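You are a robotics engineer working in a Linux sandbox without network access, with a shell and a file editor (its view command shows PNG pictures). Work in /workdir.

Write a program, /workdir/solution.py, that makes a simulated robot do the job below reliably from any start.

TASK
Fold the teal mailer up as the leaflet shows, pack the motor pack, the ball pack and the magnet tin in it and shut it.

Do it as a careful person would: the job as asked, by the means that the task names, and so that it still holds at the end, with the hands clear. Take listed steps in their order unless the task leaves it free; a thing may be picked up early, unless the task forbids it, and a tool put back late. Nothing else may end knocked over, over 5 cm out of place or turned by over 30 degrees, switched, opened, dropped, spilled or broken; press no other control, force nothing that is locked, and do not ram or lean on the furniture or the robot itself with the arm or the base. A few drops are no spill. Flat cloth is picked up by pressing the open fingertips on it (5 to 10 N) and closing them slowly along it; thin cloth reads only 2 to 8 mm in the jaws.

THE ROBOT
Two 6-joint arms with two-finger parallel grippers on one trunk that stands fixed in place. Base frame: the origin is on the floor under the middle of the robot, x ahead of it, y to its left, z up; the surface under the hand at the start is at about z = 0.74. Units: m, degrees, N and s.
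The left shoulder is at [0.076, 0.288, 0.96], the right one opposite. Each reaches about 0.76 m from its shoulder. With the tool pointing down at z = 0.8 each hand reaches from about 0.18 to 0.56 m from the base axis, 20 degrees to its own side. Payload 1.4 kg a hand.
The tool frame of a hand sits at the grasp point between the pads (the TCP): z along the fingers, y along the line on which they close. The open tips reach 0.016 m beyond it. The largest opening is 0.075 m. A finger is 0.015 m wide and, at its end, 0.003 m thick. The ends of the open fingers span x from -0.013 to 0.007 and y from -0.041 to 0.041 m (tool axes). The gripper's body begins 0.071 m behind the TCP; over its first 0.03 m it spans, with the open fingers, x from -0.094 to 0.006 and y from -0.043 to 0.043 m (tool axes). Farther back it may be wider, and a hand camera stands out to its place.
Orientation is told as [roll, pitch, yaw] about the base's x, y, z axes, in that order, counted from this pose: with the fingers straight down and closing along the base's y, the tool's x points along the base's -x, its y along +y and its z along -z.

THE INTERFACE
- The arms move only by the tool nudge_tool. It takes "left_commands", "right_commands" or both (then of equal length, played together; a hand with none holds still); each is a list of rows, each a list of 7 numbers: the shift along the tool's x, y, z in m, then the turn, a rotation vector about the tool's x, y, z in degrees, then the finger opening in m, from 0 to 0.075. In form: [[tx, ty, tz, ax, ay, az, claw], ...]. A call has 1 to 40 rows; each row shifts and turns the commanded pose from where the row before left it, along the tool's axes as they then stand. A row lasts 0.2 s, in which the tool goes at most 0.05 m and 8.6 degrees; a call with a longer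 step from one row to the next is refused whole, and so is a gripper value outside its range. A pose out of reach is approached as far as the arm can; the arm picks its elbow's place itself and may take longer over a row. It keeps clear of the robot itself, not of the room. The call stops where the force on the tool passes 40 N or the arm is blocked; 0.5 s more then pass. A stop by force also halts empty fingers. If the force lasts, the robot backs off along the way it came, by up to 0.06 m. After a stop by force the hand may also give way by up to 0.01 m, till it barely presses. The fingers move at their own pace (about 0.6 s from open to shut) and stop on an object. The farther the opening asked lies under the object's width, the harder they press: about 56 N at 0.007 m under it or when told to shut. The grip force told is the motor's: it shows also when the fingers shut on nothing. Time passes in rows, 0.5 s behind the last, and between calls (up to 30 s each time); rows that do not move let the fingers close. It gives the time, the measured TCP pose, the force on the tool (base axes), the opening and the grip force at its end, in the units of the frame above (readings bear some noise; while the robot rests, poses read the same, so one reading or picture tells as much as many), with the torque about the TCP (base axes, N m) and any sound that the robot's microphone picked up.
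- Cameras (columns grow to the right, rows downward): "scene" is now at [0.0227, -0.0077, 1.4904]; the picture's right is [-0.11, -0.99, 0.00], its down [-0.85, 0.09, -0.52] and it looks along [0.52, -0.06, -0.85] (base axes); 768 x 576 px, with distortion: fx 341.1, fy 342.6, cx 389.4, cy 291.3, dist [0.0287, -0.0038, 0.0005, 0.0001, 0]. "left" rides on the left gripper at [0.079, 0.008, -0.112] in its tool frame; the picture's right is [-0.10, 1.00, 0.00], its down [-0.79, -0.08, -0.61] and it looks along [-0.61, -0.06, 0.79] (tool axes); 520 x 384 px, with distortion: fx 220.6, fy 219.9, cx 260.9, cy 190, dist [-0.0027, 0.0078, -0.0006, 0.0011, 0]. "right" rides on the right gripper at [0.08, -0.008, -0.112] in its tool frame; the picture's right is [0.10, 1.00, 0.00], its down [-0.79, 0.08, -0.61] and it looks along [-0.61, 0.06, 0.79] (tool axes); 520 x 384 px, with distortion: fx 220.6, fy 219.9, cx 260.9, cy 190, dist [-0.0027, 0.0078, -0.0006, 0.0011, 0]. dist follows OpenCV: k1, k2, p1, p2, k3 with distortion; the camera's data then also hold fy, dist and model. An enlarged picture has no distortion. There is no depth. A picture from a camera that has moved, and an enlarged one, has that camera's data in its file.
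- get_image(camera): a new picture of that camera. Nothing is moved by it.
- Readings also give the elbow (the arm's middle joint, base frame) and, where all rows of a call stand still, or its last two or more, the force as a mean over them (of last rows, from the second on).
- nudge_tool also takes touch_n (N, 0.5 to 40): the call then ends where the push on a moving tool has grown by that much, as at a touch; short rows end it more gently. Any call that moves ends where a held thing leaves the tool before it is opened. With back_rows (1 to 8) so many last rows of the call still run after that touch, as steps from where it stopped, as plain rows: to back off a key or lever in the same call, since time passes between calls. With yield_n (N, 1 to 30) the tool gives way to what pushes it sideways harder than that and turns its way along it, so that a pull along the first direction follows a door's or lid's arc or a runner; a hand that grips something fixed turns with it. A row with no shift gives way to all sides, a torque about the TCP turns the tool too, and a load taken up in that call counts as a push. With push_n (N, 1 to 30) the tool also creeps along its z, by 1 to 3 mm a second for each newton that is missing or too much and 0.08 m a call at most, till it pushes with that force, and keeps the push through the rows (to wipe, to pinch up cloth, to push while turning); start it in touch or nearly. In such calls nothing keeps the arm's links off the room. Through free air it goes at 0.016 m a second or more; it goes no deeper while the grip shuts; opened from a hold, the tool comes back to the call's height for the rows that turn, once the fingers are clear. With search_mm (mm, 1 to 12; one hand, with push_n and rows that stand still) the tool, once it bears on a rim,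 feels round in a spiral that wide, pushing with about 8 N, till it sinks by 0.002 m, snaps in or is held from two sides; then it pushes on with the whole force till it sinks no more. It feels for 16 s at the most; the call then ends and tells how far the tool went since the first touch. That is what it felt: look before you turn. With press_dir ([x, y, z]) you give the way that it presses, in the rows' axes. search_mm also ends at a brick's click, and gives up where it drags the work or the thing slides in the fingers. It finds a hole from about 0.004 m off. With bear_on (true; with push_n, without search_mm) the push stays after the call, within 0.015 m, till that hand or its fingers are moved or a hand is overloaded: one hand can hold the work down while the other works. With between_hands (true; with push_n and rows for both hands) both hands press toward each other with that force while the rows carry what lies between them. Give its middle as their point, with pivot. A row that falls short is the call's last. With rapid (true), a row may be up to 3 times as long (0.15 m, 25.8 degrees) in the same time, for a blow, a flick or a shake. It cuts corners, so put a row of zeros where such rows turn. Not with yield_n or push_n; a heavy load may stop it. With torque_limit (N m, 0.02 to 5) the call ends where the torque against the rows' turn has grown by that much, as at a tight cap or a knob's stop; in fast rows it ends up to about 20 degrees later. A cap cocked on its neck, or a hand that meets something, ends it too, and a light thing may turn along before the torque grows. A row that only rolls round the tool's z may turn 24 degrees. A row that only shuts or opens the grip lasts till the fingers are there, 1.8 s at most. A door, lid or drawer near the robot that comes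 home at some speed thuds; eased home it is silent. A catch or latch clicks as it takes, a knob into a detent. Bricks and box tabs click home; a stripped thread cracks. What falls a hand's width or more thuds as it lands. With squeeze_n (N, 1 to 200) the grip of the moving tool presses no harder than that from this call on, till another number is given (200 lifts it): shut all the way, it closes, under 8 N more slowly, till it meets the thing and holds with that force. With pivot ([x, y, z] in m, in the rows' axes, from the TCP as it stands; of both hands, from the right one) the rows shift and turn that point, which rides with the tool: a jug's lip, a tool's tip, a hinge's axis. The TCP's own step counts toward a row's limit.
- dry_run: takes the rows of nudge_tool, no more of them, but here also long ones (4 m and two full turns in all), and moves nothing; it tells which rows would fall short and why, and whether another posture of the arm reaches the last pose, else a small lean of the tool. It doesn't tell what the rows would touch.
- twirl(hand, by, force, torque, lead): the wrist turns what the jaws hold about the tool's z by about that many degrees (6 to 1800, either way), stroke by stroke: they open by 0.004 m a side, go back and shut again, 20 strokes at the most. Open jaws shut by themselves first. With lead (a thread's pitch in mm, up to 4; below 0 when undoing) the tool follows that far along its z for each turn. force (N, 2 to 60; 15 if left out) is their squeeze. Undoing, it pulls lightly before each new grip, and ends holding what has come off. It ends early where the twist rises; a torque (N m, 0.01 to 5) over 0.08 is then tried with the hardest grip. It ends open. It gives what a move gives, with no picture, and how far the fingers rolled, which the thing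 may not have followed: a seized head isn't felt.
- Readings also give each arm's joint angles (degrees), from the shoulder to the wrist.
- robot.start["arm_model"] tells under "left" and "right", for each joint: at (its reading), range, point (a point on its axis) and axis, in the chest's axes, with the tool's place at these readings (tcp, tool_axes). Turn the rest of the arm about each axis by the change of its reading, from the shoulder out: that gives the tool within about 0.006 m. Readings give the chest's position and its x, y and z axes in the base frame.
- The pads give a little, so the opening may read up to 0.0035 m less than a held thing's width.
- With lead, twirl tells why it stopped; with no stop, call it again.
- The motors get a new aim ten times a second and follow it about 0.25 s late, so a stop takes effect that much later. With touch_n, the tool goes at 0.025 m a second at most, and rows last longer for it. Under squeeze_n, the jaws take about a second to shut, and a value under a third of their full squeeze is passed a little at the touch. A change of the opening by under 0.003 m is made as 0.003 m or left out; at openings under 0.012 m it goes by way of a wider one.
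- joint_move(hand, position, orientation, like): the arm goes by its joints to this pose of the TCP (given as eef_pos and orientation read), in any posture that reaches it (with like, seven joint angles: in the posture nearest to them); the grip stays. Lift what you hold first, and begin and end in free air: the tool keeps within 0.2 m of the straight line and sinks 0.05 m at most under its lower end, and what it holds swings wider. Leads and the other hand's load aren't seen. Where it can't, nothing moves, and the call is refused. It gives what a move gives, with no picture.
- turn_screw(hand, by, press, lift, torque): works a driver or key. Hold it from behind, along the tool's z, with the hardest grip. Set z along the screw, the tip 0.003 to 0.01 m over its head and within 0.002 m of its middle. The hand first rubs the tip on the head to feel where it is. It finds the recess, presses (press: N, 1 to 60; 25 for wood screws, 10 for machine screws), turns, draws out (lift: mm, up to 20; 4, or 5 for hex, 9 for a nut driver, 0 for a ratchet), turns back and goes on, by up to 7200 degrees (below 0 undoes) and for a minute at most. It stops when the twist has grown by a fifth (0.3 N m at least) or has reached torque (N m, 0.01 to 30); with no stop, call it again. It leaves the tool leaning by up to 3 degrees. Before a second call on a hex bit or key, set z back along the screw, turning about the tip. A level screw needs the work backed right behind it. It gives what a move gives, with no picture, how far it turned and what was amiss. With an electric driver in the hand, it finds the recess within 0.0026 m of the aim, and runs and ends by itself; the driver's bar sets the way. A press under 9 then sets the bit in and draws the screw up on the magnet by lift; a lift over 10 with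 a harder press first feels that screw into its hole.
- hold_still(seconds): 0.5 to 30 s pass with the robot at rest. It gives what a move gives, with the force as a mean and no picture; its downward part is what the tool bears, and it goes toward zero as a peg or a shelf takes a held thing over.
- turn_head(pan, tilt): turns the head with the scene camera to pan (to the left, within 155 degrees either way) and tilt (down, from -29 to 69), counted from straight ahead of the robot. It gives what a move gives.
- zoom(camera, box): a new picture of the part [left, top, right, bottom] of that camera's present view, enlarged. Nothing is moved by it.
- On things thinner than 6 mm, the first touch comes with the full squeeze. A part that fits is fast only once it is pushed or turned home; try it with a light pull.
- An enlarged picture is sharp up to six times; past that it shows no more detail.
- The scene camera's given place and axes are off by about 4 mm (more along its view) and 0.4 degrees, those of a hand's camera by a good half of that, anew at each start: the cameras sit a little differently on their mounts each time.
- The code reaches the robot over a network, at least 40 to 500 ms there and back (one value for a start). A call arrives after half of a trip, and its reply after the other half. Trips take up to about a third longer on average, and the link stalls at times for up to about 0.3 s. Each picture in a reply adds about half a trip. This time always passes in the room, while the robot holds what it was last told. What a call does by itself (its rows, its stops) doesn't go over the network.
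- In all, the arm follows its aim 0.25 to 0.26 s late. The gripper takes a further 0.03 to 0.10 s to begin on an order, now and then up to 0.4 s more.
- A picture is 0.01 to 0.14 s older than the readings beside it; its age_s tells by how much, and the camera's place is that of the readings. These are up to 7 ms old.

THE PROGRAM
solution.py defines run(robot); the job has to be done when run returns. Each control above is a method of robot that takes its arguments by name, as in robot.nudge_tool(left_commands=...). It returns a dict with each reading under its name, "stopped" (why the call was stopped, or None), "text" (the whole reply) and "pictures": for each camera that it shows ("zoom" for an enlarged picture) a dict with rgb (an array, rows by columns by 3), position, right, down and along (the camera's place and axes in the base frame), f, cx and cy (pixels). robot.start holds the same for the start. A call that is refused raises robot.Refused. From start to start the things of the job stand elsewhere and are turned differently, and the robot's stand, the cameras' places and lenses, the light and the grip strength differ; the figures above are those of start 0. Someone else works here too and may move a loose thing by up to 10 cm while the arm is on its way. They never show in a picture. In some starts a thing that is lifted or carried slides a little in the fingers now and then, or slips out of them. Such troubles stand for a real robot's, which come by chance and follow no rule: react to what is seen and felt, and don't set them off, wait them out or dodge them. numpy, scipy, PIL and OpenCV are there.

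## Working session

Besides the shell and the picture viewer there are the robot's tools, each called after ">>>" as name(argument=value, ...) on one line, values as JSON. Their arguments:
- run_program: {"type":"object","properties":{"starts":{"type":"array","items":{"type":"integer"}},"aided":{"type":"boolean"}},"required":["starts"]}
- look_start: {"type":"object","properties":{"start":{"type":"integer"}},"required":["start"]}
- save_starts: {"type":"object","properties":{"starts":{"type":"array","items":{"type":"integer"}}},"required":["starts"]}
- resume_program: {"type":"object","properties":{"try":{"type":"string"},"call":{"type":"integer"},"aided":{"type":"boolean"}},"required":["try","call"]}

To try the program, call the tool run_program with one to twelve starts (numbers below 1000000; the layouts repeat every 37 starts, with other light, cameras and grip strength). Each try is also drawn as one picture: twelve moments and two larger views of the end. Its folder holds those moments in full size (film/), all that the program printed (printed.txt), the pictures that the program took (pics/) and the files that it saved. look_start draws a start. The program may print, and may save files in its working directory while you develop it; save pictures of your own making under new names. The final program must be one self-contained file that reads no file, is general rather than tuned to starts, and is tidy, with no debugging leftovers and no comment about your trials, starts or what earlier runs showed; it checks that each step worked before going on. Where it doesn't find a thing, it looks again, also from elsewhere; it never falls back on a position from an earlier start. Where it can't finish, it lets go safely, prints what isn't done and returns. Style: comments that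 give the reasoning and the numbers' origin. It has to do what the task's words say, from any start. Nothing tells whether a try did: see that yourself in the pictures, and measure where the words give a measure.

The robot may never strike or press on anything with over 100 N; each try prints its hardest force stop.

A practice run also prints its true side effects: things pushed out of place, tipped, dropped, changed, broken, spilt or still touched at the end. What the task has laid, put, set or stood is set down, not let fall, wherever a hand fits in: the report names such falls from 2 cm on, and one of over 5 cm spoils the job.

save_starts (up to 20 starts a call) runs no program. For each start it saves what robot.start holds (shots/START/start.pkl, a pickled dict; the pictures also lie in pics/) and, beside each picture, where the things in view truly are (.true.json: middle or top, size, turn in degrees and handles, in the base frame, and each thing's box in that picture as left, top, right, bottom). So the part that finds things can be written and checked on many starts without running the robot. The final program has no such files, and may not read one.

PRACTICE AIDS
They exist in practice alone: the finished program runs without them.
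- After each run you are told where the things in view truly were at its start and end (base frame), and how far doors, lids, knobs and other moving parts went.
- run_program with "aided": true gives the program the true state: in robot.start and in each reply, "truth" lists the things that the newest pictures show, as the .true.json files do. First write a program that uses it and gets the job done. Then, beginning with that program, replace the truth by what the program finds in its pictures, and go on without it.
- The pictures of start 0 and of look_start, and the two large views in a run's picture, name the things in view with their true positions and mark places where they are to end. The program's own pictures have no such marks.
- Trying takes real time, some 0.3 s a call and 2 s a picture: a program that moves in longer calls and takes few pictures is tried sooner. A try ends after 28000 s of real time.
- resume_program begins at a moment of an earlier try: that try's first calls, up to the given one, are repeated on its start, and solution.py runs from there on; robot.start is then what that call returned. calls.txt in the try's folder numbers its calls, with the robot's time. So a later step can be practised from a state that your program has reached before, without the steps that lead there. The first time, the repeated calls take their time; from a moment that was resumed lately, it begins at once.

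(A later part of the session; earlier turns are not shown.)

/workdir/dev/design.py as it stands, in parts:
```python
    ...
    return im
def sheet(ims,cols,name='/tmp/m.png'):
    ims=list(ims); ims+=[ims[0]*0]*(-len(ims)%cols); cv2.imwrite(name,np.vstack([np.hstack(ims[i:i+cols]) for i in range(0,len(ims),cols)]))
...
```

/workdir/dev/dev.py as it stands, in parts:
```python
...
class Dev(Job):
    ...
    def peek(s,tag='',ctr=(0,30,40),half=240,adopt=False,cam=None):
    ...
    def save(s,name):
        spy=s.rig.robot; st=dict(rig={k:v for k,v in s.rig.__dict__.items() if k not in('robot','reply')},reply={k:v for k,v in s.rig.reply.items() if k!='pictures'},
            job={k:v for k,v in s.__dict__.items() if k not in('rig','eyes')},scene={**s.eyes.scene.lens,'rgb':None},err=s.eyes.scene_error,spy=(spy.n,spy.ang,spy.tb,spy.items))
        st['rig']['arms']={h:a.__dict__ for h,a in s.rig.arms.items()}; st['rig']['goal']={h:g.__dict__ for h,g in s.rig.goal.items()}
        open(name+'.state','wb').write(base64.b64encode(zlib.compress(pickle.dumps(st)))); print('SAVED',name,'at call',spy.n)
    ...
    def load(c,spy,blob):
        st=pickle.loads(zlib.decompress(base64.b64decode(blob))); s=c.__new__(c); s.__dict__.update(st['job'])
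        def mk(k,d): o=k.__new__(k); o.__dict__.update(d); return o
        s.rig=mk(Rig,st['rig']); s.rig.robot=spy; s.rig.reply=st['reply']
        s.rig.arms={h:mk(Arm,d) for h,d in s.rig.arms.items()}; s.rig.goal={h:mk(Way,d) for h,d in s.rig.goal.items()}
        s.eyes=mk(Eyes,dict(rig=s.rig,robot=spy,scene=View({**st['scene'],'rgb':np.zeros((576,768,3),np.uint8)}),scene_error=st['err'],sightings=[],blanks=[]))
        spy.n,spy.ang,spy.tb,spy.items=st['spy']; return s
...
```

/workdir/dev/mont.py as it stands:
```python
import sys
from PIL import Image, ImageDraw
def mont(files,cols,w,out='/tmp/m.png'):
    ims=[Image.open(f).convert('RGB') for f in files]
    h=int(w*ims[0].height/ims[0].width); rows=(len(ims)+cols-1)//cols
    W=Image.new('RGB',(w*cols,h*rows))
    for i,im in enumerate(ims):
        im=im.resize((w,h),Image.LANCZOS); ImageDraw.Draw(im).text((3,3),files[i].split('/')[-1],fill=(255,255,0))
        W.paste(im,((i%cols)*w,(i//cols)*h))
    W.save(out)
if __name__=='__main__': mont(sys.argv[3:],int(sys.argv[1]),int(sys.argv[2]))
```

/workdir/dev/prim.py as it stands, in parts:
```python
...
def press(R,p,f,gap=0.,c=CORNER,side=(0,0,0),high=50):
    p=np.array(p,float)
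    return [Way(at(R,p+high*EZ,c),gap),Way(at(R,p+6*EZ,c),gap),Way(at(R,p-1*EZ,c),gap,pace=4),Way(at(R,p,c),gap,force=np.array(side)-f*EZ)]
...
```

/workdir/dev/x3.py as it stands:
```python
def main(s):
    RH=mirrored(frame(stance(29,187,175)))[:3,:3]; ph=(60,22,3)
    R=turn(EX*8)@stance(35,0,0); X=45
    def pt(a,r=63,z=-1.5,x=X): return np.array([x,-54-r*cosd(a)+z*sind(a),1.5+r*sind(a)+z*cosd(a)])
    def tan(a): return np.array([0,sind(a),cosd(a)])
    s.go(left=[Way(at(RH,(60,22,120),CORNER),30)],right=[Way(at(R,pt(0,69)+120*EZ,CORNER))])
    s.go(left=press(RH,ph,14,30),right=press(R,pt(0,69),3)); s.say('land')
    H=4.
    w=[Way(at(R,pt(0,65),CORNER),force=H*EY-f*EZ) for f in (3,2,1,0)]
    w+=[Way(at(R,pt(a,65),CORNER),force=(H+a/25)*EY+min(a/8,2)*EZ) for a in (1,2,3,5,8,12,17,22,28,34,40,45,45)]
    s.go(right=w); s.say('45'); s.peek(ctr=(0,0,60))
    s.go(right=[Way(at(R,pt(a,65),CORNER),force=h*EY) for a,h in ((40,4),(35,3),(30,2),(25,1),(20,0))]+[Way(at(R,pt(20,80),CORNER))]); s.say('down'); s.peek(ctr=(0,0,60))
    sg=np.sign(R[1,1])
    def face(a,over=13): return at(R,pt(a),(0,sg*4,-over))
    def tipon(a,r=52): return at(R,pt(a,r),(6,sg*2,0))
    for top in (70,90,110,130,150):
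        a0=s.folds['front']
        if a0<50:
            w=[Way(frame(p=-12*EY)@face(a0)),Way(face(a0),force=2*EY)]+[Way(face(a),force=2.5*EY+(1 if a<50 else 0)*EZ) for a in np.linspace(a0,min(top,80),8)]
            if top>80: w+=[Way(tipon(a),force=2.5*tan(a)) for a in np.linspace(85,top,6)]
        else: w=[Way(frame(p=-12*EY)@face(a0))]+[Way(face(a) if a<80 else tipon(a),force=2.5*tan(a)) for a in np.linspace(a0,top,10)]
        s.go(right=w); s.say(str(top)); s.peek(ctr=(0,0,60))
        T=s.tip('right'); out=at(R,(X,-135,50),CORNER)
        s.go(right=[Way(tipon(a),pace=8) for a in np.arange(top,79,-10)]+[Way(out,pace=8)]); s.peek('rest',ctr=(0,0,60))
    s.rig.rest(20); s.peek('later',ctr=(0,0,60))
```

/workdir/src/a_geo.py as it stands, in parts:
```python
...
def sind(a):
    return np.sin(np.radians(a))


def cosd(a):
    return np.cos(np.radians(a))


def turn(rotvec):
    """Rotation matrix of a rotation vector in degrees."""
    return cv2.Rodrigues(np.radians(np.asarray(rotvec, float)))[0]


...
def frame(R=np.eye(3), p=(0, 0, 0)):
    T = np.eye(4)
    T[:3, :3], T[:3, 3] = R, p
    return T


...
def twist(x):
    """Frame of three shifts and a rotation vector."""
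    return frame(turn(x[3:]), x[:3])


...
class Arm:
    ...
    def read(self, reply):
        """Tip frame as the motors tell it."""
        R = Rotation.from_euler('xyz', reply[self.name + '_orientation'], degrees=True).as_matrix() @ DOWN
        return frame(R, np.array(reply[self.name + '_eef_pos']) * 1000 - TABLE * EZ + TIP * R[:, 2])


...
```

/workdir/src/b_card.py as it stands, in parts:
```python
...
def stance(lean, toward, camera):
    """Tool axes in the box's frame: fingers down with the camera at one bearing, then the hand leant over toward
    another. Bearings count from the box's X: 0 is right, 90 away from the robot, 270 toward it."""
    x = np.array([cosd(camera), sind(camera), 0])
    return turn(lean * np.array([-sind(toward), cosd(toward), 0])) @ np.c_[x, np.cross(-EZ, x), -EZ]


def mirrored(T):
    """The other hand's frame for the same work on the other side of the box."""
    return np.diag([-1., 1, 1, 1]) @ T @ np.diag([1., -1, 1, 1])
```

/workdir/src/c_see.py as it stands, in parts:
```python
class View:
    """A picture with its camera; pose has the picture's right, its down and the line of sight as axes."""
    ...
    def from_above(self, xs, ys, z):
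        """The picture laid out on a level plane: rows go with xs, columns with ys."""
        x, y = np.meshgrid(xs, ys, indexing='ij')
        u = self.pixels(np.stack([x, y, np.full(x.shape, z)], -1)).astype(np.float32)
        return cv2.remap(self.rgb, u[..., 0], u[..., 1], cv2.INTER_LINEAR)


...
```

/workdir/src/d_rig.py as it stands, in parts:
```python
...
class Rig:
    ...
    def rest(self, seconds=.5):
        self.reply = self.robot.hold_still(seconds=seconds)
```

>>> resume_program(try="021_start4", call=47, aided=true)

```text
start 4: the program ran to its end; ended at 141 s after 28 calls; force stops 0; side effects: mailer is still touched; picture: runs/024_start4/film.png
truly, at the start (base frame, m): teal mailer middle [0.412, -0.024, 0.741], turned -104.0 degrees; motor pack middle [0.461, 0.246, 0.749], turned 147.0 degrees; teal mailer inside top [0.416, -0.025, 0.743], turned -104.0 degrees; ball pack middle [0.581, 0.216, 0.748], turned -151.0 degrees; magnet tin middle [0.507, -0.452, 0.748], turned -129.0 degrees; teal mailer right front ear middle [0.302, -0.119, 0.741], turned to -0.0 degrees (shut 90.0, open 0.0); teal mailer right outer wall middle [0.381, -0.15, 0.741], turned to -0.0 degrees (shut 90.0, open 0.0); teal mailer right wall top middle [0.373, -0.184, 0.741], turned to 0.0 degrees (shut 90.0, open 0.0); teal mailer right inner wall middle [0.365, -0.217, 0.741], turned to 0.0 degrees (shut 90.0, open 0.0); teal mailer left front ear middle [0.359, 0.111, 0.741], turned to -0.0 degrees (shut 90.0, open 0.0); teal mailer front wall middle [0.33, -0.004, 0.741], turned to 0.0 degrees (shut 90.0, open 0.0); teal mailer right back ear middle [0.466, -0.159, 0.741], turned to 0.0 degrees (shut 90.0, open 0.0); teal mailer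 left outer wall middle [0.443, 0.102, 0.741], turned to -0.0 degrees (shut 90.0, open 0.0); teal mailer back wall middle [0.495, -0.044, 0.741], turned to -0.0 degrees (shut 90.0, open 0.0); teal mailer left wall top middle [0.452, 0.136, 0.741], turned to 0.0 degrees (shut 90.0, open 0.0); teal mailer left inner wall middle [0.46, 0.169, 0.741], turned to 0.0 degrees (shut 90.0, open 0.0)
truly, at the end (base frame, m): teal mailer middle [0.395, -0.002, 0.741], turned -91.0 degrees; motor pack middle [0.461, 0.246, 0.749], turned 147.0 degrees; teal mailer inside top [0.399, -0.002, 0.743], turned -91.0 degrees; ball pack middle [0.581, 0.216, 0.748], turned -151.0 degrees; magnet tin middle [0.507, -0.452, 0.748], turned -129.0 degrees; teal mailer left outer wall middle [0.398, 0.128, 0.741], turned to 0.0 degrees (shut 90.0, open 0.0); teal mailer left back ear middle [0.482, 0.115, 0.742], turned to 0.0 degrees (shut 90.0, open 0.0); teal mailer back wall middle [0.48, -0.004, 0.741], turned to 0.0 degrees (shut 90.0, open 0.0); teal mailer front wall middle [0.31, 0.0, 0.742], turned to 0.6 degrees (shut 90.0, open 0.0); teal mailer left wall top middle [0.399, 0.163, 0.742], turned to 0.5 degrees (shut 90.0, open 0.0); teal mailer right front ear middle [0.308, -0.118, 0.742], turned to 0.0 degrees (shut 90.0, open 0.0); teal mailer left front ear middle [0.314, 0.119, 0.742], turned to 0.1 degrees (shut 90.0, open 0.0); teal mailer left inner wall middle [0.4, 0.197, 0.742], turned to -0.0 degrees (shut 90.0, open 0.0); teal mailer left lid wing middle [0.567, 0.104, 0.741], turned to 0.0 degrees (shut 90.0, open 0.0); teal mailer lid middle [0.564, -0.006, 0.742], turned to -0.0 degrees (shut 90.0, open 0.0); teal mailer right outer wall middle [0.391, -0.132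, 0.742], turned to 0.1 degrees (shut 90.0, open 0.0)
truly, parts that move: teal mailer right front ear turns from 90 (shut) to 0 (open) degrees: -0 at the start, -0 to -0 on the way, 0 at the end; teal mailer right outer wall turns from 90 (shut) to 0 (open) degrees: -0 at the start, -0 to 0.1 on the way, 0.1 at the end; teal mailer right wall top turns from 90 (shut) to 0 (open) degrees: 0 at the start, 0 to 0.4 on the way, 0.4 at the end; teal mailer right inner wall turns from 90 (shut) to 0 (open) degrees: 0 at the start, 0 to 0 on the way, -0 at the end; teal mailer left front ear turns from 90 (shut) to 0 (open) degrees: -0 at the start, -0 to 0.1 on the way, 0.1 at the end; teal mailer front wall turns from 90 (shut) to 0 (open) degrees: 0 at the start, 0 to 0.6 on the way, 0.6 at the end; teal mailer right back ear turns from 90 (shut) to 0 (open) degrees: 0 at the start, 0 to 0.1 on the way, 0.1 at the end; teal mailer left outer wall turns from 90 (shut) to 0 (open) degrees: -0 at the start, -0 to -0 on the way, 0 at the end
land      #49 | l [57.  19.7  4.4] e[ 2.3 -1.7 -1.4] F[ 0.  0. 17.] g29.7 | r [  46.  -127.3   -0.5] e[ 5.9 -3.9 -3.9] F[ 1. -1. -0.]
45        #50 | l [56.7 19.7  4.4] e[ 2.  -1.7 -1.4] F[ 0.  0. 16.] g29.7 | r [ 31.7 -77.5  61. ] e[-8.4 24.  11.1] F[-3.  1. -3.]
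  ~ box d=[-0.4  0.7  0.4] tilt 0 LT 0
down      #52 | l [56.6 19.6  4.4] e[ 1.8 -1.8 -1.4] F[-0. -0. 17.] g29.7 | r [  39.6 -130.5   30.9] e[-0.5 -0.3  0.1] F[-2.  2. -3.]
  ~ box d=[-0.4  0.7  0.4] tilt 0 LT 0
70        #54 | l [56.2 19.8  4.5] e[ 1.4 -1.6 -1.3] F[ 0.  0. 17.] g29.7 | r [ 35.  -69.5  52.9] e[-2.5 10.   3.8] F[ 3. -3.  0.]
  ~ box d=[-0.4  1.7  1.4] tilt 0 LT 0
  ~rest box d=[-0.4  1.7  1.4] tilt 0 LT 0
90        #58 | l [56.  19.9  4.5] e[ 1.2 -1.5 -1.3] F[-0.  0. 16.] g29.7 | r [ 37.7 -47.   60.6] e[-2.3 10.9  4. ] F[ 1. -2. -1.]
  ~ box d=[0.5 2.8 1.4] tilt 0 F 0 LT 0
  ~rest box d=[0.5 2.8 1.4] tilt 0 F 0 LT 0
110       #62 | l [55.8 20.1  4.6] e[ 1.  -1.3 -1.3] F[-0.  0. 16.] g29.7 | r [ 39.7 -32.   55.6] e[-0.4  8.   1.6] F[ 1. -2.  1.]
  ~ box d=[0.5 2.8 1.4] tilt 0 F 1 LT 0
  ~rest box d=[0.5 2.8 1.4] tilt 0 F 1 LT 0
130       #66 | l [55.6 20.2  4.6] e[ 0.9 -1.2 -1.3] F[-1.  1. 16.] g29.7 | r [ 41.  -18.3  45.5] e[0.9 5.9 0. ] F[ 2. -3.  1.]
  ~ box d=[0.5 2.8 1.4] tilt 0 F 0 LT 0
  ~rest box d=[0.5 2.8 1.4] tilt 0 F 0 LT 0
150       #70 | l [55.5 20.4  4.8] e[ 0.8 -1.  -1.1] F[ 0.  0. 16.] g29.7 | r [ 44.1 -10.3  30.3] e[ 4.   1.9 -1.7] F[ 1. -1.  1.]
  ~ box d=[0.5 3.8 2.4] tilt 0 F 1 LT 0
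  ~rest box d=[0.5 3.8 2.4] tilt 0 F 1 LT 0
  ~later box d=[0.5 3.8 2.4] tilt 0 F 1 LT 0
```

```bash
cd /workdir && grep -v '!!' runs/021_start4/printed.txt | tail -26 | cut -c1-110; python3 dev/mont.py 2 600 runs/024_start4/film/09*.png runs/024_start4/film/08*.png
```

```text
SAVED flat at call 47
above     #48 | l [58.7  5.5 11.4] e[-1.3 -0.5  2.4] F[ 2. -4.  1.]
5N 2.9    #50 | l [59.6  6.6  2.9] e[-0.4  0.6 -0.1] F[-1.  1.  2.]
20N 0.2   #52 | l [61.1  6.6  0.2] e[ 1.1  0.6 -2.8] F[ 0. -1. 19.]
above     #54 | l [ 39.6 -79.2  14. ] e[-0.5  0.8  1.6] F[ 1. -0.  3.]
5N 1.9    #56 | l [ 45.  -83.2   5.3] e[ 4.9 -3.2 -1.2] F[ 2. -3.  8.]
20N -0.8  #58 | l [ 47.1 -84.8   2.5] e[ 7.  -4.8 -4. ] F[ 2. -2. 26.]
above     #60 | l [129.7   4.9  14.1] e[-0.3 -0.   1.6] F[-0. -1.  3.]
5N 1.8    #62 | l [132.4  -0.8   5.1] e[ 2.4 -5.7 -1.4] F[ 3. -5. 10.]
20N -2.2  #64 | l [134.2  -5.    1.1] e[ 4.2 -9.9 -5.4] F[ 1. -4. 26.]
above     #66 | l [115.5  93.9  14.6] e[-0.1  1.2  2.6] F[ 0. -1.  1.]
5N 2.3    #68 | l [116.9  88.6   5.2] e[ 1.3 -4.2 -0.8] F[ 1. -3.  6.]
20N -1.0  #70 | l [118.9  87.    1.8] e[ 3.4 -5.8 -4.2] F[ 1.  0. 22.]
above     #73 | r [59.8  6.   9.5] e[-0.2 -0.   0.5] F[ 0. -0.  2.]
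5N 2.4    #75 | r [60.9  6.6  2.4] e[ 0.9  0.6 -0.6] F[ 1. -2.  6.]
20N -0.1  #77 | r [61.8  5.6 -0.1] e[ 1.8 -0.4 -3.1] F[-2.  3. 22.]
above     #79 | r [ 40.5 -79.8  12.2] e[ 0.4  0.2 -0.2] F[0. 0. 3.]
5N 1.3    #81 | r [ 44.4 -83.8   4.7] e[ 4.3 -3.8 -1.8] F[ 5. -1. 15.]
20N -2.8  #83 | r [ 49.1 -87.4   0.5] e[ 9.1 -7.4 -5.9] F[ 2. -1. 26.]
above     #85 | r [129.5   5.5  12.7] e[-0.5  0.6  0.3] F[ 0. -1.  4.]
5N 1.4    #87 | r [132.4   0.9   4.7] e[ 2.4 -4.  -1.7] F[ 1. -4. 16.]
20N -3.9  #89 | r [135.2  -4.7  -0.6] e[ 5.2 -9.6 -7.1] F[-0. -3. 26.]
above     #91 | r [115.6  93.1  12.4] e[0.1 0.4 0.4] F[ 1. -6.  2.]
5N 1.8    #93 | r [117.   88.9   4.7] e[ 1.5 -3.9 -1.3] F[ 1. -1. 10.]
20N -2.4  #95 | r [119.3  85.4   0.5] e[ 3.7 -7.3 -5.5] F[ 1. -2. 25.]
  ~ box d=[-0.4  0.7  0.4] tilt 0 LFE 0 LT 1 RFE 1 RT 1
```

```bash
cd /workdir && cat > dev/lib.py <<'E'
import json,pickle,zlib,base64,glob,sys
for f in sorted(glob.glob('/workdir/src/[a-y]_*.py')): exec(open(f).read())
np.set_printoptions(precision=1,suppress=True,linewidth=200)
from PIL import Image
def pic(path):
    d=json.load(open(path.replace('.png','.json'))); d['rgb']=np.array(Image.open(path).convert('RGB')); 
    if 'f' not in d: d['f']=d['fx']
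    return d
def state(path): return pickle.loads(zlib.decompress(base64.b64decode(open(path).read())))
def show(im,name='/tmp/m.png'): Image.fromarray(np.asarray(im,np.uint8)).save(name)
E
cat runs/021_start4/pics/055_zoom.json; python3 - <<'E'
exec(open('dev/lib.py').read())
st=state('runs/021_start4/flat.state')
v=View(pic('runs/021_start4/pics/055_zoom.png')); v.pose=v.told@twist(st['err'])
xs=np.arange(420,200,-.25); ys=np.arange(150,-150,-.25)
im=v.from_above(xs,ys,0)
for x in range(220,300,10): im[int((420-x)*4),::8]=(255,0,0)
show(im)
E
```

```text
{"position": [0.0214, -0.008, 1.4892], "right": [-0.1169, -0.9931, 0.0], "down": [-0.8555, 0.1007, -0.508], "along": [0.5045, -0.0594, -0.8614], "f": 1196.4, "cx": 451.3, "cy": 279.0, "age_s": 0.129}
```

View /tmp/m.png

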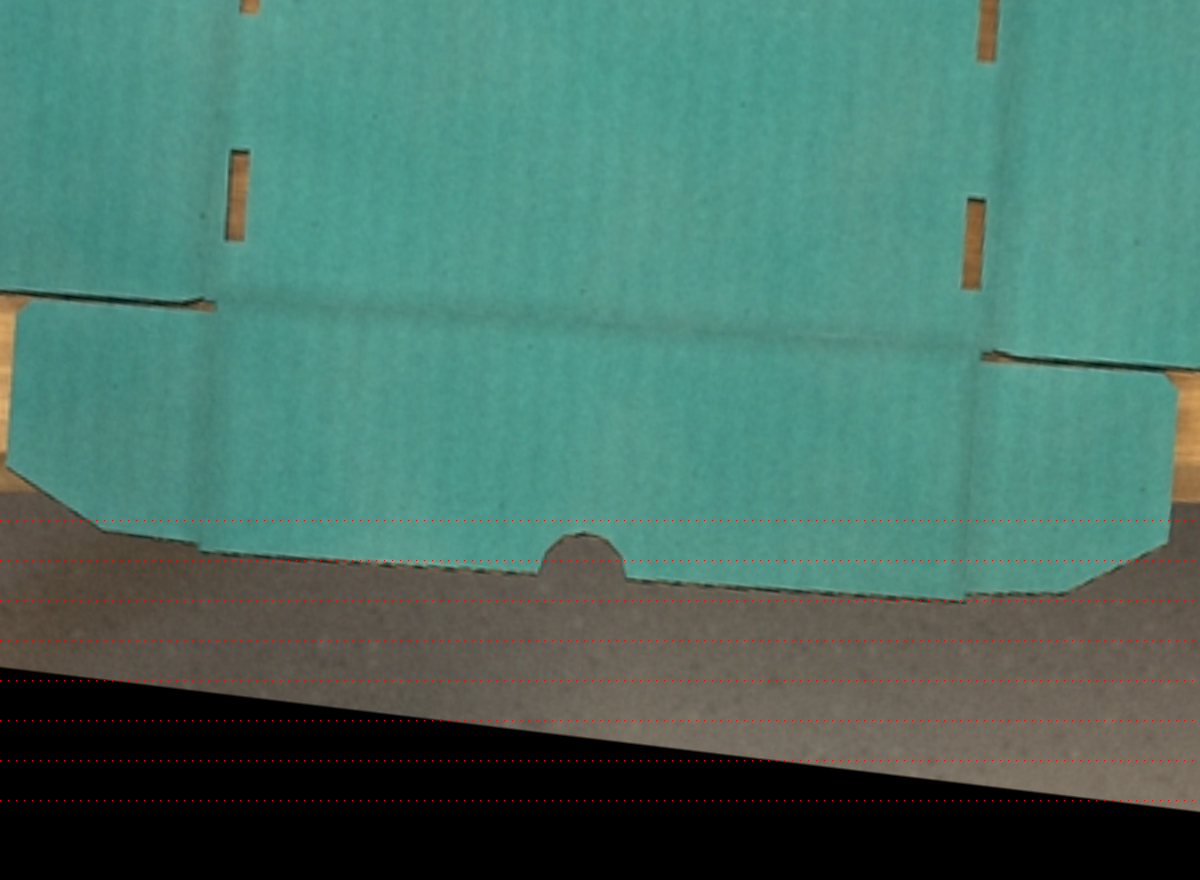

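```bash
cd /workdir && python3 - <<'E'
s=open('dev/x3.py').read()
s=s.replace("""    w=[Way(at(R,pt(0,65),CORNER),force=H*EY-f*EZ) for f in (3,2,1,0)]
    w+=[""","""    s.go(right=[Way(at(R,pt(0,65)-5*EZ,CORNER),force=H*EY-f*EZ) for f in (3,2,1,0)]); s.say('pre')
    w=[""").replace("[Way(at(R,pt(a,65),CORNER),force=(H+a/25)*EY+min(a/8,2)*EZ)","[Way(at(R,pt(a,65)-5*EZ,CORNER),force=(H+a/25)*EY+min(a/8,2)*EZ)")
open('dev/x3.py','w').write(s)
E
./mk x3 runs/021_start4/flat.state
```

```text
(no output)
```

>>> resume_program(try="021_start4", call=47, aided=true)

```text
start 4: the program ran to its end; ended at 141 s after 29 calls; force stops 0; side effects: mailer is still touched; picture: runs/025_start4/film.png
truly, at the start (base frame, m): teal mailer middle [0.412, -0.024, 0.741], turned -104.0 degrees; motor pack middle [0.461, 0.246, 0.749], turned 147.0 degrees; teal mailer inside top [0.416, -0.025, 0.743], turned -104.0 degrees; ball pack middle [0.581, 0.216, 0.748], turned -151.0 degrees; magnet tin middle [0.507, -0.452, 0.748], turned -129.0 degrees; teal mailer right front ear middle [0.302, -0.119, 0.741], turned to -0.0 degrees (shut 90.0, open 0.0); teal mailer right outer wall middle [0.381, -0.15, 0.741], turned to -0.0 degrees (shut 90.0, open 0.0); teal mailer right wall top middle [0.373, -0.184, 0.741], turned to 0.0 degrees (shut 90.0, open 0.0); teal mailer right inner wall middle [0.365, -0.217, 0.741], turned to 0.0 degrees (shut 90.0, open 0.0); teal mailer left front ear middle [0.359, 0.111, 0.741], turned to -0.0 degrees (shut 90.0, open 0.0); teal mailer front wall middle [0.33, -0.004, 0.741], turned to 0.0 degrees (shut 90.0, open 0.0); teal mailer right back ear middle [0.466, -0.159, 0.741], turned to 0.0 degrees (shut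 90.0, open 0.0); teal mailer left outer wall middle [0.443, 0.102, 0.741], turned to -0.0 degrees (shut 90.0, open 0.0); teal mailer back wall middle [0.495, -0.044, 0.741], turned to -0.0 degrees (shut 90.0, open 0.0); teal mailer left wall top middle [0.452, 0.136, 0.741], turned to 0.0 degrees (shut 90.0, open 0.0); teal mailer left inner wall middle [0.46, 0.169, 0.741], turned to 0.0 degrees (shut 90.0, open 0.0)
truly, at the end (base frame, m): teal mailer middle [0.395, -0.002, 0.741], turned -91.0 degrees; motor pack middle [0.461, 0.246, 0.749], turned 147.0 degrees; teal mailer inside top [0.399, -0.002, 0.743], turned -91.0 degrees; ball pack middle [0.581, 0.216, 0.748], turned -151.0 degrees; magnet tin middle [0.507, -0.452, 0.748], turned -129.0 degrees; teal mailer left outer wall middle [0.398, 0.128, 0.741], turned to 0.0 degrees (shut 90.0, open 0.0); teal mailer left back ear middle [0.482, 0.115, 0.742], turned to 0.0 degrees (shut 90.0, open 0.0); teal mailer back wall middle [0.48, -0.004, 0.741], turned to 0.0 degrees (shut 90.0, open 0.0); teal mailer front wall middle [0.31, 0.0, 0.742], turned to 0.6 degrees (shut 90.0, open 0.0); teal mailer left wall top middle [0.399, 0.163, 0.742], turned to 0.5 degrees (shut 90.0, open 0.0); teal mailer right front ear middle [0.308, -0.119, 0.742], turned to 0.0 degrees (shut 90.0, open 0.0); teal mailer left front ear middle [0.314, 0.119, 0.742], turned to 0.1 degrees (shut 90.0, open 0.0); teal mailer left inner wall middle [0.4, 0.197, 0.742], turned to -0.0 degrees (shut 90.0, open 0.0); teal mailer left lid wing middle [0.567, 0.104, 0.741], turned to 0.0 degrees (shut 90.0, open 0.0); teal mailer lid middle [0.564, -0.006, 0.742], turned to -0.0 degrees (shut 90.0, open 0.0); teal mailer right outer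 wall middle [0.392, -0.132, 0.742], turned to 0.1 degrees (shut 90.0, open 0.0)
truly, parts that move: teal mailer right front ear turns from 90 (shut) to 0 (open) degrees: -0 at the start, -0 to -0 on the way, 0 at the end; teal mailer right outer wall turns from 90 (shut) to 0 (open) degrees: -0 at the start, -0 to 0.1 on the way, 0.1 at the end; teal mailer right wall top turns from 90 (shut) to 0 (open) degrees: 0 at the start, 0 to 0.4 on the way, 0.4 at the end; teal mailer right inner wall turns from 90 (shut) to 0 (open) degrees: 0 at the start, 0 to 0 on the way, -0 at the end; teal mailer left front ear turns from 90 (shut) to 0 (open) degrees: -0 at the start, -0 to 0.1 on the way, 0.1 at the end; teal mailer front wall turns from 90 (shut) to 0 (open) degrees: 0 at the start, 0 to 0.6 on the way, 0.6 at the end; teal mailer right back ear turns from 90 (shut) to 0 (open) degrees: 0 at the start, 0 to 0.1 on the way, 0.1 at the end; teal mailer left outer wall turns from 90 (shut) to 0 (open) degrees: -0 at the start, -0 to -0 on the way, 0 at the end
land      #49 | l [56.8 19.4  4.4] e[ 2.  -1.9 -1.5] F[ 1.  0. 17.] g29.7 | r [  46.1 -127.2   -0.6] e[ 6.  -3.7 -4.1] F[ 2. -2.  1.]
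pre       #50 | l [56.7 19.4  4.3] e[ 1.9 -1.9 -1.6] F[ 0.  0. 16.] g29.7 | r [  44.3 -116.7   -3.3] e[ 4.2  2.8 -1.7] F[ 3. -6.  3.]
45        #51 | l [56.4 19.7  4.4] e[ 1.6 -1.7 -1.5] F[-0. -0. 17.] g29.7 | r [ 31.7 -77.7  56. ] e[-8.4 23.8 11.2] F[-1.  0. -2.]
  ~ box d=[-0.4  0.7  0.4] tilt 0 LT 0
down      #53 | l [56.3 19.7  4.4] e[ 1.6 -1.7 -1.4] F[ 2. -1. 16.] g29.7 | r [  40.8 -130.4   29.5] e[ 0.7 -0.2 -1.4] F[-2.  2. -2.]
  ~ box d=[-0.4  0.7  0.4] tilt 0 LT 0
70        #55 | l [56.3 19.9  4.5] e[ 1.5 -1.5 -1.3] F[ 0.  0. 16.] g29.7 | r [ 34.8 -69.6  52.6] e[-2.8  9.9  3.5] F[ 2. -3.  0.]
  ~ box d=[-0.4  1.7  1.4] tilt 0 F 1 LT 0
  ~rest box d=[-0.4  1.7  1.4] tilt 0 F 1 LT 0
90        #59 | l [56.  19.9  4.6] e[ 1.3 -1.5 -1.2] F[-1.  1. 17.] g29.7 | r [ 38.  -46.8  59.7] e[-2.1 11.2  3.1] F[ 2. -4.  1.]
  ~ box d=[0.5 2.8 1.4] tilt 0 F 0 LT 0
  ~rest box d=[0.5 2.8 1.4] tilt 0 F 0 LT 0
110       #63 | l [55.9 20.1  4.6] e[ 1.2 -1.3 -1.2] F[ 1.  1. 16.] g29.7 | r [ 38.8 -31.   56.6] e[-1.3  9.   2.6] F[ 1. -2.  0.]
  ~ box d=[0.5 2.8 1.4] tilt 0 LT 0
  ~rest box d=[0.5 2.8 1.4] tilt 0 LT 0
130       #67 | l [55.8 20.2  4.7] e[ 1.1 -1.2 -1.2] F[-1.  1. 15.] g29.7 | r [ 41.8 -19.   45.1] e[ 1.7  5.2 -0.3] F[ 1. -3.  1.]
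  ~ box d=[0.5 3.8 1.4] tilt 0 F 0 LT 0
  ~rest box d=[0.5 3.8 1.4] tilt 0 F 0 LT 0
150       #71 | l [55.8 20.3  4.6] e[ 1.1 -1.1 -1.2] F[-1.  1. 15.] g29.7 | r [ 42.4 -10.9  29.9] e[ 2.3  1.3 -2.1] F[ 2. -4.  2.]
  ~ box d=[0.5 3.8 2.4] tilt 0 F 1 LT 0
  ~rest box d=[0.5 3.8 2.4] tilt 0 F 1 LT 0
  ~later box d=[0.5 3.8 2.4] tilt 0 F 1 LT 0
```

```bash
cd /workdir && python3 dev/mont.py 2 600 runs/021_start4/pics/055_zoom.png $(ls runs/025_start4/pics/*zoom.png | head -3)
```

```text
(no output)
```

View /tmp/m.png

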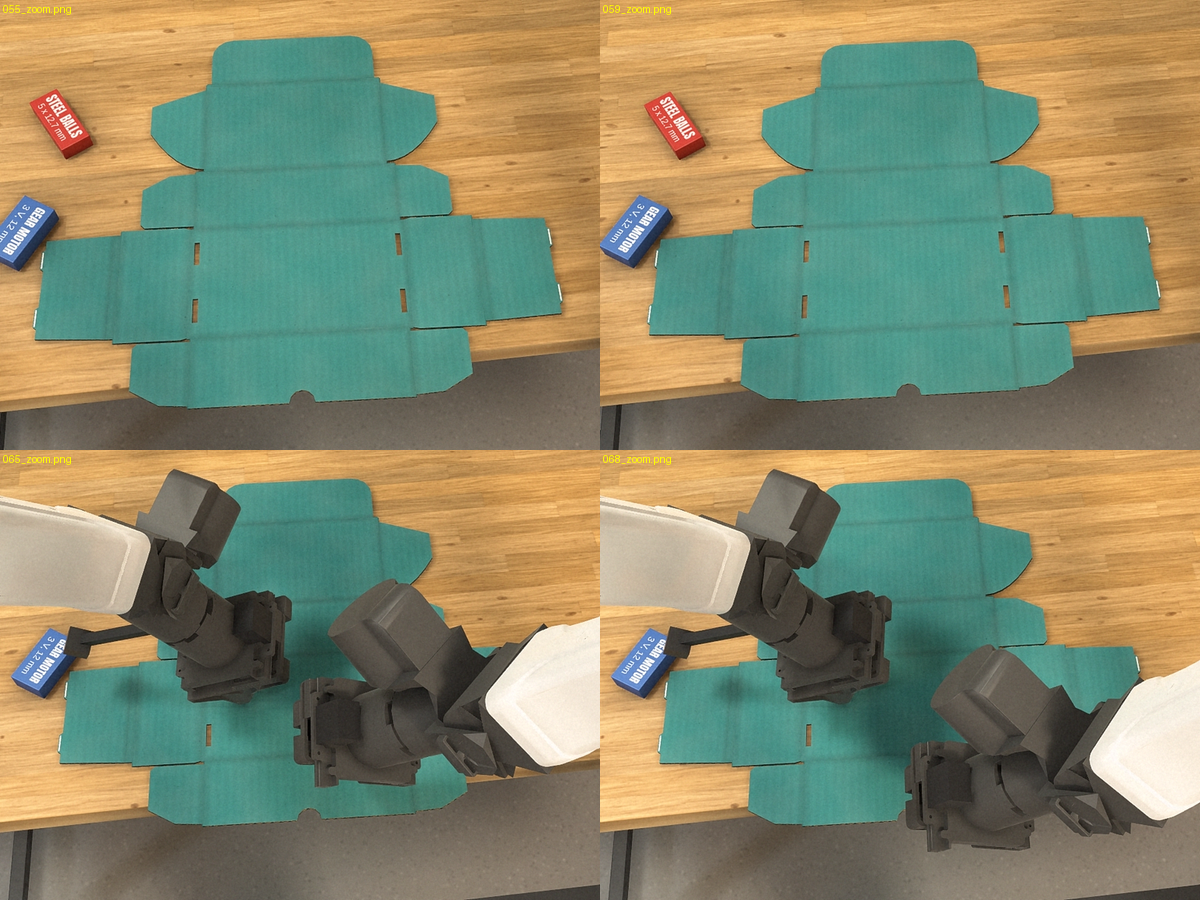

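```bash
cd /workdir && cat > dev/x3.py <<'E'
def main(s):
    RH=mirrored(frame(stance(29,187,175)))[:3,:3]; ph=(60,22,3)
    R=turn(EX*8)@stance(35,0,0); X=45
    def pt(a,r=63,z=-1.5,x=X): return np.array([x,-54-r*cosd(a)+z*sind(a),1.5+r*sind(a)+z*cosd(a)])
    def tan(a): return np.array([0,sind(a),cosd(a)])
    sg=np.sign(R[1,1])
    def face(a,over=20): return at(R,pt(a),(0,sg*5,-over))
    s.go(left=[Way(at(RH,(60,22,120),CORNER),30)],right=[Way(at(R,pt(0,69)+120*EZ,CORNER))])
    s.go(left=press(RH,ph,20,30),right=[Way(frame(p=(0,-10,50))@face(0)),Way(frame(p=-10*EY)@face(0))]); s.say('land')
    s.go(right=[Way(face(0),force=4*EY)]); s.say('pre')
    for a in (3,6,10,15,20,25,30,40,50):
        s.go(right=[Way(face(a),force=4*EY,pace=2)]); s.say(str(a),['right']); s.peek(half=150,ctr=(0,-60,20))
E
./mk x3 runs/021_start4/flat.state
```

```text
(no output)
```

>>> resume_program(try="021_start4", call=47, aided=true)

```text
start 4: the program ran to its end; ended at 86 s after 21 calls; force stops 0; side effects: mailer is still touched; picture: runs/026_start4/film.png
truly, at the start (base frame, m): teal mailer middle [0.412, -0.024, 0.741], turned -104.0 degrees; motor pack middle [0.461, 0.246, 0.749], turned 147.0 degrees; teal mailer inside top [0.416, -0.025, 0.743], turned -104.0 degrees; ball pack middle [0.581, 0.216, 0.748], turned -151.0 degrees; magnet tin middle [0.507, -0.452, 0.748], turned -129.0 degrees; teal mailer right front ear middle [0.302, -0.119, 0.741], turned to -0.0 degrees (shut 90.0, open 0.0); teal mailer right outer wall middle [0.381, -0.15, 0.741], turned to -0.0 degrees (shut 90.0, open 0.0); teal mailer right wall top middle [0.373, -0.184, 0.741], turned to 0.0 degrees (shut 90.0, open 0.0); teal mailer right inner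 wall middle [0.365, -0.217, 0.741], turned to 0.0 degrees (shut 90.0, open 0.0); teal mailer left front ear middle [0.359, 0.111, 0.741], turned to -0.0 degrees (shut 90.0, open 0.0); teal mailer front wall middle [0.33, -0.004, 0.741], turned to 0.0 degrees (shut 90.0, open 0.0); teal mailer right back ear middle [0.466, -0.159, 0.741], turned to 0.0 degrees (shut 90.0, open 0.0); teal mailer left outer wall middle [0.443, 0.102, 0.741], turned to -0.0 degrees (shut 90.0, open 0.0); teal mailer back wall middle [0.495, -0.044, 0.741], turned to -0.0 degrees (shut 90.0, open 0.0); teal mailer left wall top middle [0.452, 0.136, 0.741], turned to 0.0 degrees (shut 90.0, open 0.0); teal mailer left inner wall middle [0.46, 0.169, 0.741], turned to 0.0 degrees (shut 90.0, open 0.0)
truly, at the end (base frame, m): teal mailer middle [0.394, -0.002, 0.741], turned -92.0 degrees; motor pack middle [0.461, 0.246, 0.749], turned 147.0 degrees; teal mailer inside top [0.398, -0.002, 0.743], turned -92.0 degrees; ball pack middle [0.581, 0.216, 0.748], turned -151.0 degrees; magnet tin middle [0.507, -0.452, 0.748], turned -129.0 degrees; teal mailer front wall middle [0.309, 0.001, 0.741], turned to 0.0 degrees (shut 90.0, open 0.0); teal mailer left outer wall middle [0.398, 0.128, 0.742], turned to 0.1 degrees (shut 90.0, open 0.0); teal mailer left back ear middle [0.482, 0.114, 0.742], turned to 0.0 degrees (shut 90.0, open 0.0); teal mailer back wall middle [0.48, -0.005, 0.742], turned to 0.0 degrees (shut 90.0, open 0.0); teal mailer right front ear middle [0.306, -0.118, 0.742], turned to 0.1 degrees (shut 90.0, open 0.0); teal mailer left wall top middle [0.399, 0.163, 0.742], turned to 0.5 degrees (shut 90.0, open 0.0); teal mailer left front ear middle [0.314, 0.119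, 0.742], turned to 0.1 degrees (shut 90.0, open 0.0); teal mailer left inner wall middle [0.4, 0.197, 0.742], turned to -0.0 degrees (shut 90.0, open 0.0); teal mailer right outer wall middle [0.39, -0.132, 0.742], turned to 0.0 degrees (shut 90.0, open 0.0); teal mailer left lid wing middle [0.567, 0.103, 0.742], turned to 0.0 degrees (shut 90.0, open 0.0); teal mailer right wall top middle [0.389, -0.167, 0.742], turned to 0.4 degrees (shut 90.0, open 0.0)
truly, parts that move: teal mailer right front ear turns from 90 (shut) to 0 (open) degrees: -0 at the start, -0 to 0.1 on the way, 0.1 at the end; teal mailer right outer wall turns from 90 (shut) to 0 (open) degrees: -0 at the start, -0 to 0.1 on the way, 0 at the end; teal mailer right wall top turns from 90 (shut) to 0 (open) degrees: 0 at the start, 0 to 0.4 on the way, 0.4 at the end; teal mailer right inner wall turns from 90 (shut) to 0 (open) degrees: 0 at the start, 0 to 0 on the way, -0 at the end; teal mailer left front ear turns from 90 (shut) to 0 (open) degrees: -0 at the start, -0 to 0.1 on the way, 0.1 at the end; teal mailer front wall turns from 90 (shut) to 0 (open) degrees: 0 at the start, -0.1 to 9.7 on the way, 0 at the end; teal mailer right back ear turns from 90 (shut) to 0 (open) degrees: 0 at the start, 0 to 0.1 on the way, 0.1 at the end; teal mailer left outer wall turns from 90 (shut) to 0 (open) degrees: -0 at the start, -0 to 0.1 on the way, 0.1 at the end
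land      #49 | l [59.  17.5  2.4] e[ 4.3 -3.9 -3.5] F[ 0.  0. 22.] g29.7 | r [  32.7 -130.6  -17. ] e[-0.8 -1.  -0.1] F[ 1. -0.  1.]
pre       #50 | l [57.7 17.7  2.6] e[ 3.  -3.7 -3.3] F[ 1. -1. 22.] g29.7 | r [  32.4 -117.3  -15.7] e[-1.1  2.4  1.2] F[ 1. -5.  6.]
3         #51 | r [  32.1 -117.2  -13. ] e[-1.5  2.5  0.6] F[-1. -2. -5.]
  ~ box d=[-0.4  0.7  0.4] tilt 0 F 2 LT 0
6         #53 | r [  32.1 -117.    -9.8] e[-1.4  2.5  0.5] F[-1. -2. -4.]
  ~ box d=[-0.4  0.7  0.4] tilt 0 F 5 LT 0
10        #55 | r [  32.4 -116.4   -6.4] e[-1.1  2.6 -0.5] F[ 0. -4. -5.]
  ~ box d=[-0.4  0.7  0.4] tilt 0 F 7 LT 0
15        #57 | r [  33.4 -115.7   -0.8] e[-0.1  2.2 -0.2] F[-0. -3. -4.]
  ~ box d=[-0.4  0.7  0.4] tilt 0 F 8 LT 0
20        #59 | r [  34.4 -114.6    3.7] e[ 0.9  1.8 -1. ] F[ 1. -3. -5.]
  ~ box d=[-0.4  1.7  0.4] tilt 0 F 8 LT 0
25        #61 | r [  35.4 -113.5    7.8] e[ 1.8  1.  -2. ] F[-1. -3. -4.]
  ~ box d=[0.6 1.8 1.4] tilt 0 F 9 LT 0
30        #63 | r [  36.3 -111.9   12.5] e[ 2.8  0.1 -2.3] F[-0. -3. -4.]
  ~ box d=[0.5 2.8 1.4] tilt 0 F 10 LT 0
40        #65 | r [ 29.6 -93.2  27.3] e[-3.9 12.7  3.4] F[-1. -0. -2.]
  ~ box d=[0.5 2.8 1.4] tilt 0 LT 0
50        #67 | r [ 30.  -83.7  36.3] e[-3.5 14.6  4.4] F[ 0. -0. -2.]
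  ~ box d=[0.5 2.8 1.4] tilt 0 LT 0
```

```bash
cd /workdir && cat > dev/x3.py <<'E'
def main(s):
    RH=mirrored(frame(stance(29,187,175)))[:3,:3]; ph=(70,22,3)
    R=turn(EX*12)@stance(35,0,0); X=45; G=75
    def pt(a,r=63,z=-1.5,x=X): return np.array([x,-54-r*cosd(a)+z*sind(a),1.5+r*sind(a)+z*cosd(a)])
    def tan(a): return np.array([0,sind(a),cosd(a)])
    sg=np.sign(R[1,1])
    def face(a,over=8): return at(R,pt(a),(1,-sg*G/2,-over))
    s.go(left=[Way(at(RH,(70,22,120),CORNER),30)],right=[Way(frame(p=(0,-10,120))@face(0),G)])
    s.go(left=press(RH,ph,20,30),right=[Way(frame(p=(0,-10,50))@face(0),G),Way(frame(p=-10*EY)@face(0),G)]); s.say('land')
    s.go(right=[Way(face(0),G,force=4*EY)]); s.say('pre')
    for a in (5,10,15,20,25,30,40,50):
        s.go(right=[Way(face(a),G,force=4*EY,pace=2)]); s.say(str(a),['right']); s.peek(half=150,ctr=(0,-60,20))
    s.go(right=[Way(face(a),G,force=h*EY) for a,h in ((45,3),(40,2),(35,1))]+[Way(frame(p=-20*EY)@face(35),G,pace=4)]); s.peek('rest',half=150,ctr=(0,-60,20))
    for top in (70,90,110):
        s.go(right=[Way(face(a),G,force=3*EY) for a in np.linspace(s.folds['front'],top,8)]); s.say(str(top),['right']); s.peek(half=150,ctr=(0,-60,20))
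        s.go(right=[Way(face(a),G) for a in np.linspace(top,top-30,6)]+[Way(frame(p=-25*EY)@face(top-30),G,pace=4)]); s.peek('rest',half=150,ctr=(0,-60,20))
    s.rig.rest(20); s.peek('later',half=150,ctr=(0,-60,20))
E
./mk x3 runs/021_start4/flat.state
```

```text
(no output)
```

>>> resume_program(try="021_start4", call=47, aided=true)

```text
start 4: the program ran to its end; ended at 128 s after 35 calls; force stops 0; side effects: mailer is still touched; picture: runs/027_start4/film.png
truly, at the start (base frame, m): teal mailer middle [0.412, -0.024, 0.741], turned -104.0 degrees; motor pack middle [0.461, 0.246, 0.749], turned 147.0 degrees; teal mailer inside top [0.416, -0.025, 0.743], turned -104.0 degrees; ball pack middle [0.581, 0.216, 0.748], turned -151.0 degrees; magnet tin middle [0.507, -0.452, 0.748], turned -129.0 degrees; teal mailer right front ear middle [0.302, -0.119, 0.741], turned to -0.0 degrees (shut 90.0, open 0.0); teal mailer right outer wall middle [0.381, -0.15, 0.741], turned to -0.0 degrees (shut 90.0, open 0.0); teal mailer right wall top middle [0.373, -0.184, 0.741], turned to 0.0 degrees (shut 90.0, open 0.0); teal mailer right inner wall middle [0.365, -0.217, 0.741], turned to 0.0 degrees (shut 90.0, open 0.0); teal mailer left front ear middle [0.359, 0.111, 0.741], turned to -0.0 degrees (shut 90.0, open 0.0); teal mailer front wall middle [0.33, -0.004, 0.741], turned to 0.0 degrees (shut 90.0, open 0.0); teal mailer right back ear middle [0.466, -0.159, 0.741], turned to 0.0 degrees (shut 90.0, open 0.0); teal mailer left outer wall middle [0.443, 0.102, 0.741], turned to -0.0 degrees (shut 90.0, open 0.0); teal mailer back wall middle [0.495, -0.044, 0.741], turned to -0.0 degrees (shut 90.0, open 0.0); teal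 mailer left wall top middle [0.452, 0.136, 0.741], turned to 0.0 degrees (shut 90.0, open 0.0); teal mailer left inner wall middle [0.46, 0.169, 0.741], turned to 0.0 degrees (shut 90.0, open 0.0)
truly, at the end (base frame, m): teal mailer middle [0.393, -0.002, 0.741], turned -92.0 degrees; motor pack middle [0.461, 0.246, 0.749], turned 147.0 degrees; teal mailer inside top [0.397, -0.002, 0.743], turned -92.0 degrees; ball pack middle [0.581, 0.216, 0.748], turned -151.0 degrees; magnet tin middle [0.507, -0.452, 0.748], turned -129.0 degrees; teal mailer left outer wall middle [0.398, 0.128, 0.742], turned to 0.0 degrees (shut 90.0, open 0.0); teal mailer left back ear middle [0.482, 0.113, 0.742], turned to 0.0 degrees (shut 90.0, open 0.0); teal mailer front wall middle [0.308, 0.002, 0.741], turned to 0.0 degrees (shut 90.0, open 0.0); teal mailer left wall top middle [0.4, 0.163, 0.742], turned to 0.5 degrees (shut 90.0, open 0.0); teal mailer back wall middle [0.478, -0.005, 0.742], turned to 0.0 degrees (shut 90.0, open 0.0); teal mailer right front ear middle [0.304, -0.117, 0.742], turned to 0.2 degrees (shut 90.0, open 0.0); teal mailer left front ear middle [0.314, 0.121, 0.742], turned to 1.4 degrees (shut 90.0, open 0.0); teal mailer right outer wall middle [0.387, -0.131, 0.742], turned to 0.1 degrees (shut 90.0, open 0.0); teal mailer left inner wall middle [0.401, 0.197, 0.742], turned to -0.0 degrees (shut 90.0, open 0.0); teal mailer right wall top middle [0.386, -0.166, 0.742], turned to 0.4 degrees (shut 90.0, open 0.0); teal mailer left lid wing middle [0.567, 0.101, 0.742], turned to 0.0 degrees (shut 90.0, open 0.0)
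truly, parts that move: teal mailer right front ear turns from 90 (shut) to 0 (open) degrees: -0 at the start, -0 to 0.2 on the way, 0.2 at the end; teal mailer right outer wall turns from 90 (shut) to 0 (open) degrees: -0 at the start, -0 to 0.2 on the way, 0.1 at the end; teal mailer right wall top turns from 90 (shut) to 0 (open) degrees: 0 at the start, 0 to 0.4 on the way, 0.4 at the end; teal mailer right inner wall turns from 90 (shut) to 0 (open) degrees: 0 at the start, 0 to 0 on the way, -0 at the end; teal mailer left front ear turns from 90 (shut) to 0 (open) degrees: -0 at the start, -0 to 1.4 on the way, 1.4 at the end; teal mailer front wall turns from 90 (shut) to 0 (open) degrees: 0 at the start, 0 to 8.4 on the way, 0 at the end; teal mailer right back ear turns from 90 (shut) to 0 (open) degrees: 0 at the start, 0 to 0.1 on the way, 0.1 at the end; teal mailer left outer wall turns from 90 (shut) to 0 (open) degrees: -0 at the start, -0 to -0 on the way, 0 at the end
land      #49 | l [68.9 17.6  2.9] e[ 4.1 -3.7 -2.9] F[ 1. -0. 23.] g29.7 | r [ 39.8 -89.9   2.5] e[ 0.2 -0.8  0.6] F[1. 0. 1.] g74.9
pre       #50 | l [67.9 17.4  2.9] e[ 3.2 -3.9 -3. ] F[ 1. -1. 22.] g29.7 | r [ 39.6 -75.8   3.4] e[-0.   3.2  1.4] F[ 2. -7.  2.] g74.9
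5         #51 | r [ 39.4 -75.6   8.3] e[-0.2  3.4  0.9] F[-1. -4. -3.] g74.9
  ~ box d=[-0.4  0.7  0.4] tilt 0 F 4 LT 0
10        #53 | r [ 39.8 -75.4  13.2] e[0.2 3.  0.3] F[ 0. -3. -4.] g74.9
  ~ box d=[-0.4  0.7  0.4] tilt 0 F 8 LT 0
15        #55 | r [ 41.4 -75.3  17.5] e[ 1.8  2.  -0.8] F[-2. -3. -6.] g74.9
  ~ box d=[-0.4  0.7  0.4] tilt 0 F 8 LT 0
20        #57 | r [ 39.5 -67.2  26.6] e[-0.1  8.6  3. ] F[-1.  0. -2.] g74.9
  ~ box d=[0.6 1.8 1.4] tilt 0 LT 0
25        #59 | r [ 37.3 -60.   34.4] e[-2.3 13.8  5.7] F[-1. -1. -3.] g74.9
  ~ box d=[0.6 1.8 1.4] tilt 0 LT 0
30        #61 | r [ 37.3 -56.1  39.4] e[-2.3 15.2  5.8] F[-1. -1. -1.] g74.9
  ~ box d=[0.6 1.8 1.4] tilt 0 LT 0
40        #63 | r [ 37.6 -50.1  49. ] e[-2.  15.2  6.2] F[ 0. -1. -3.] g74.9
  ~ box d=[0.6 1.8 1.4] tilt 0 LT 0
50        #65 | r [ 37.7 -43.1  56.8] e[-1.9 14.6  6. ] F[-1. -0. -2.] g74.9
  ~ box d=[0.6 1.8 1.4] tilt 0 LT 0
  ~rest box d=[0.6 1.8 1.4] tilt 0 LT 0
70        #69 | r [ 38.4 -26.9  67.9] e[-1.1 12.1  5.8] F[ 1. -0.  0.] g74.9
  ~ box d=[0.6 1.8 1.4] tilt 0 LFE 1 LT 0
  ~rest box d=[0.6 1.8 1.4] tilt 0 LFE 1 LT 0
90        #73 | r [38.9 -5.8 71. ] e[-0.7 11.8  4.5] F[ 3. -5.  1.] g74.9
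  ~ box d=[-0.4  1.7  1.4] tilt 0 LFE 1 LT 0
  ~rest box d=[0.6 1.8 1.4] tilt 0 LFE 1 LT 0
110       #77 | r [38.4 16.  68.4] e[-1.2 11.9  5.2] F[ 2. -2.  1.] g74.9
  ~ box d=[-0.4  1.7  1.4] tilt 0 LFE 1 LT 0
  ~rest box d=[0.6 1.8 1.4] tilt 0 LFE 1 LT 0
  ~later box d=[0.6 1.8 1.4] tilt 0 LFE 1 LT 0
```

```bash
cd /workdir && cat > dev/x3.py <<'E'
def main(s):
    RH=stance(30,0,0); ph=(0,25,3)
    R=turn(EX*8)@stance(35,0,0); X=35
    def pt(a,r=63,z=-1.5,x=X): return np.array([x,-54-r*cosd(a)+z*sind(a),1.5+r*sind(a)+z*cosd(a)])
    def tan(a): return np.array([0,sind(a),cosd(a)])
    sg=np.sign(R[1,1])
    def face(a,over=10): return at(R,pt(a),(1,sg*3.5,-over))
    def tipon(a,r=52): return at(R,pt(a,r),(6,sg*2,0))
    pk=lambda t='':s.peek(t,half=150,ctr=(0,-60,20))
    s.go(left=[Way(at(RH,(0,25,120),CORNER),30)],right=[Way(frame(p=(0,-10,120))@face(0))])
    s.go(left=press(RH,ph,25,30),right=[Way(frame(p=(0,-10,50))@face(0)),Way(frame(p=-10*EY)@face(0))]); s.say('land')
    s.go(right=[Way(face(0),force=8*EY)]); s.say('pre')
    for a in (5,10,15,20,25,30,40):
        s.go(right=[Way(face(a),force=8*EY+min(a/5,3)*EZ,pace=2)]); s.say(str(a),['right']); pk()
    s.go(right=[Way(face(a),force=h*EY) for a,h in ((35,6),(30,4),(25,2),(20,0))]+[Way(frame(p=-20*EY)@face(20),pace=4)]); pk('rest')
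    for top in (60,75,90,110,130,150):
        a0=s.folds['front']
        w=[Way(frame(p=-12*EY)@face(a0))]+[Way(face(a) if a<80 else tipon(a),force=6*(EY if a<80 else tan(a))) for a in np.linspace(a0,top,10)]
        s.go(right=w); s.say(str(top),['right']); pk()
        s.go(right=[Way(face(a) if a<80 else tipon(a),pace=8) for a in np.arange(top,top-40,-10)]+[Way(at(R,(X,-135,50),CORNER),pace=8)]); pk('rest')
    s.rig.rest(20); pk('later')
E
./mk x3 runs/021_start4/flat.state
```

```text
(no output)
```

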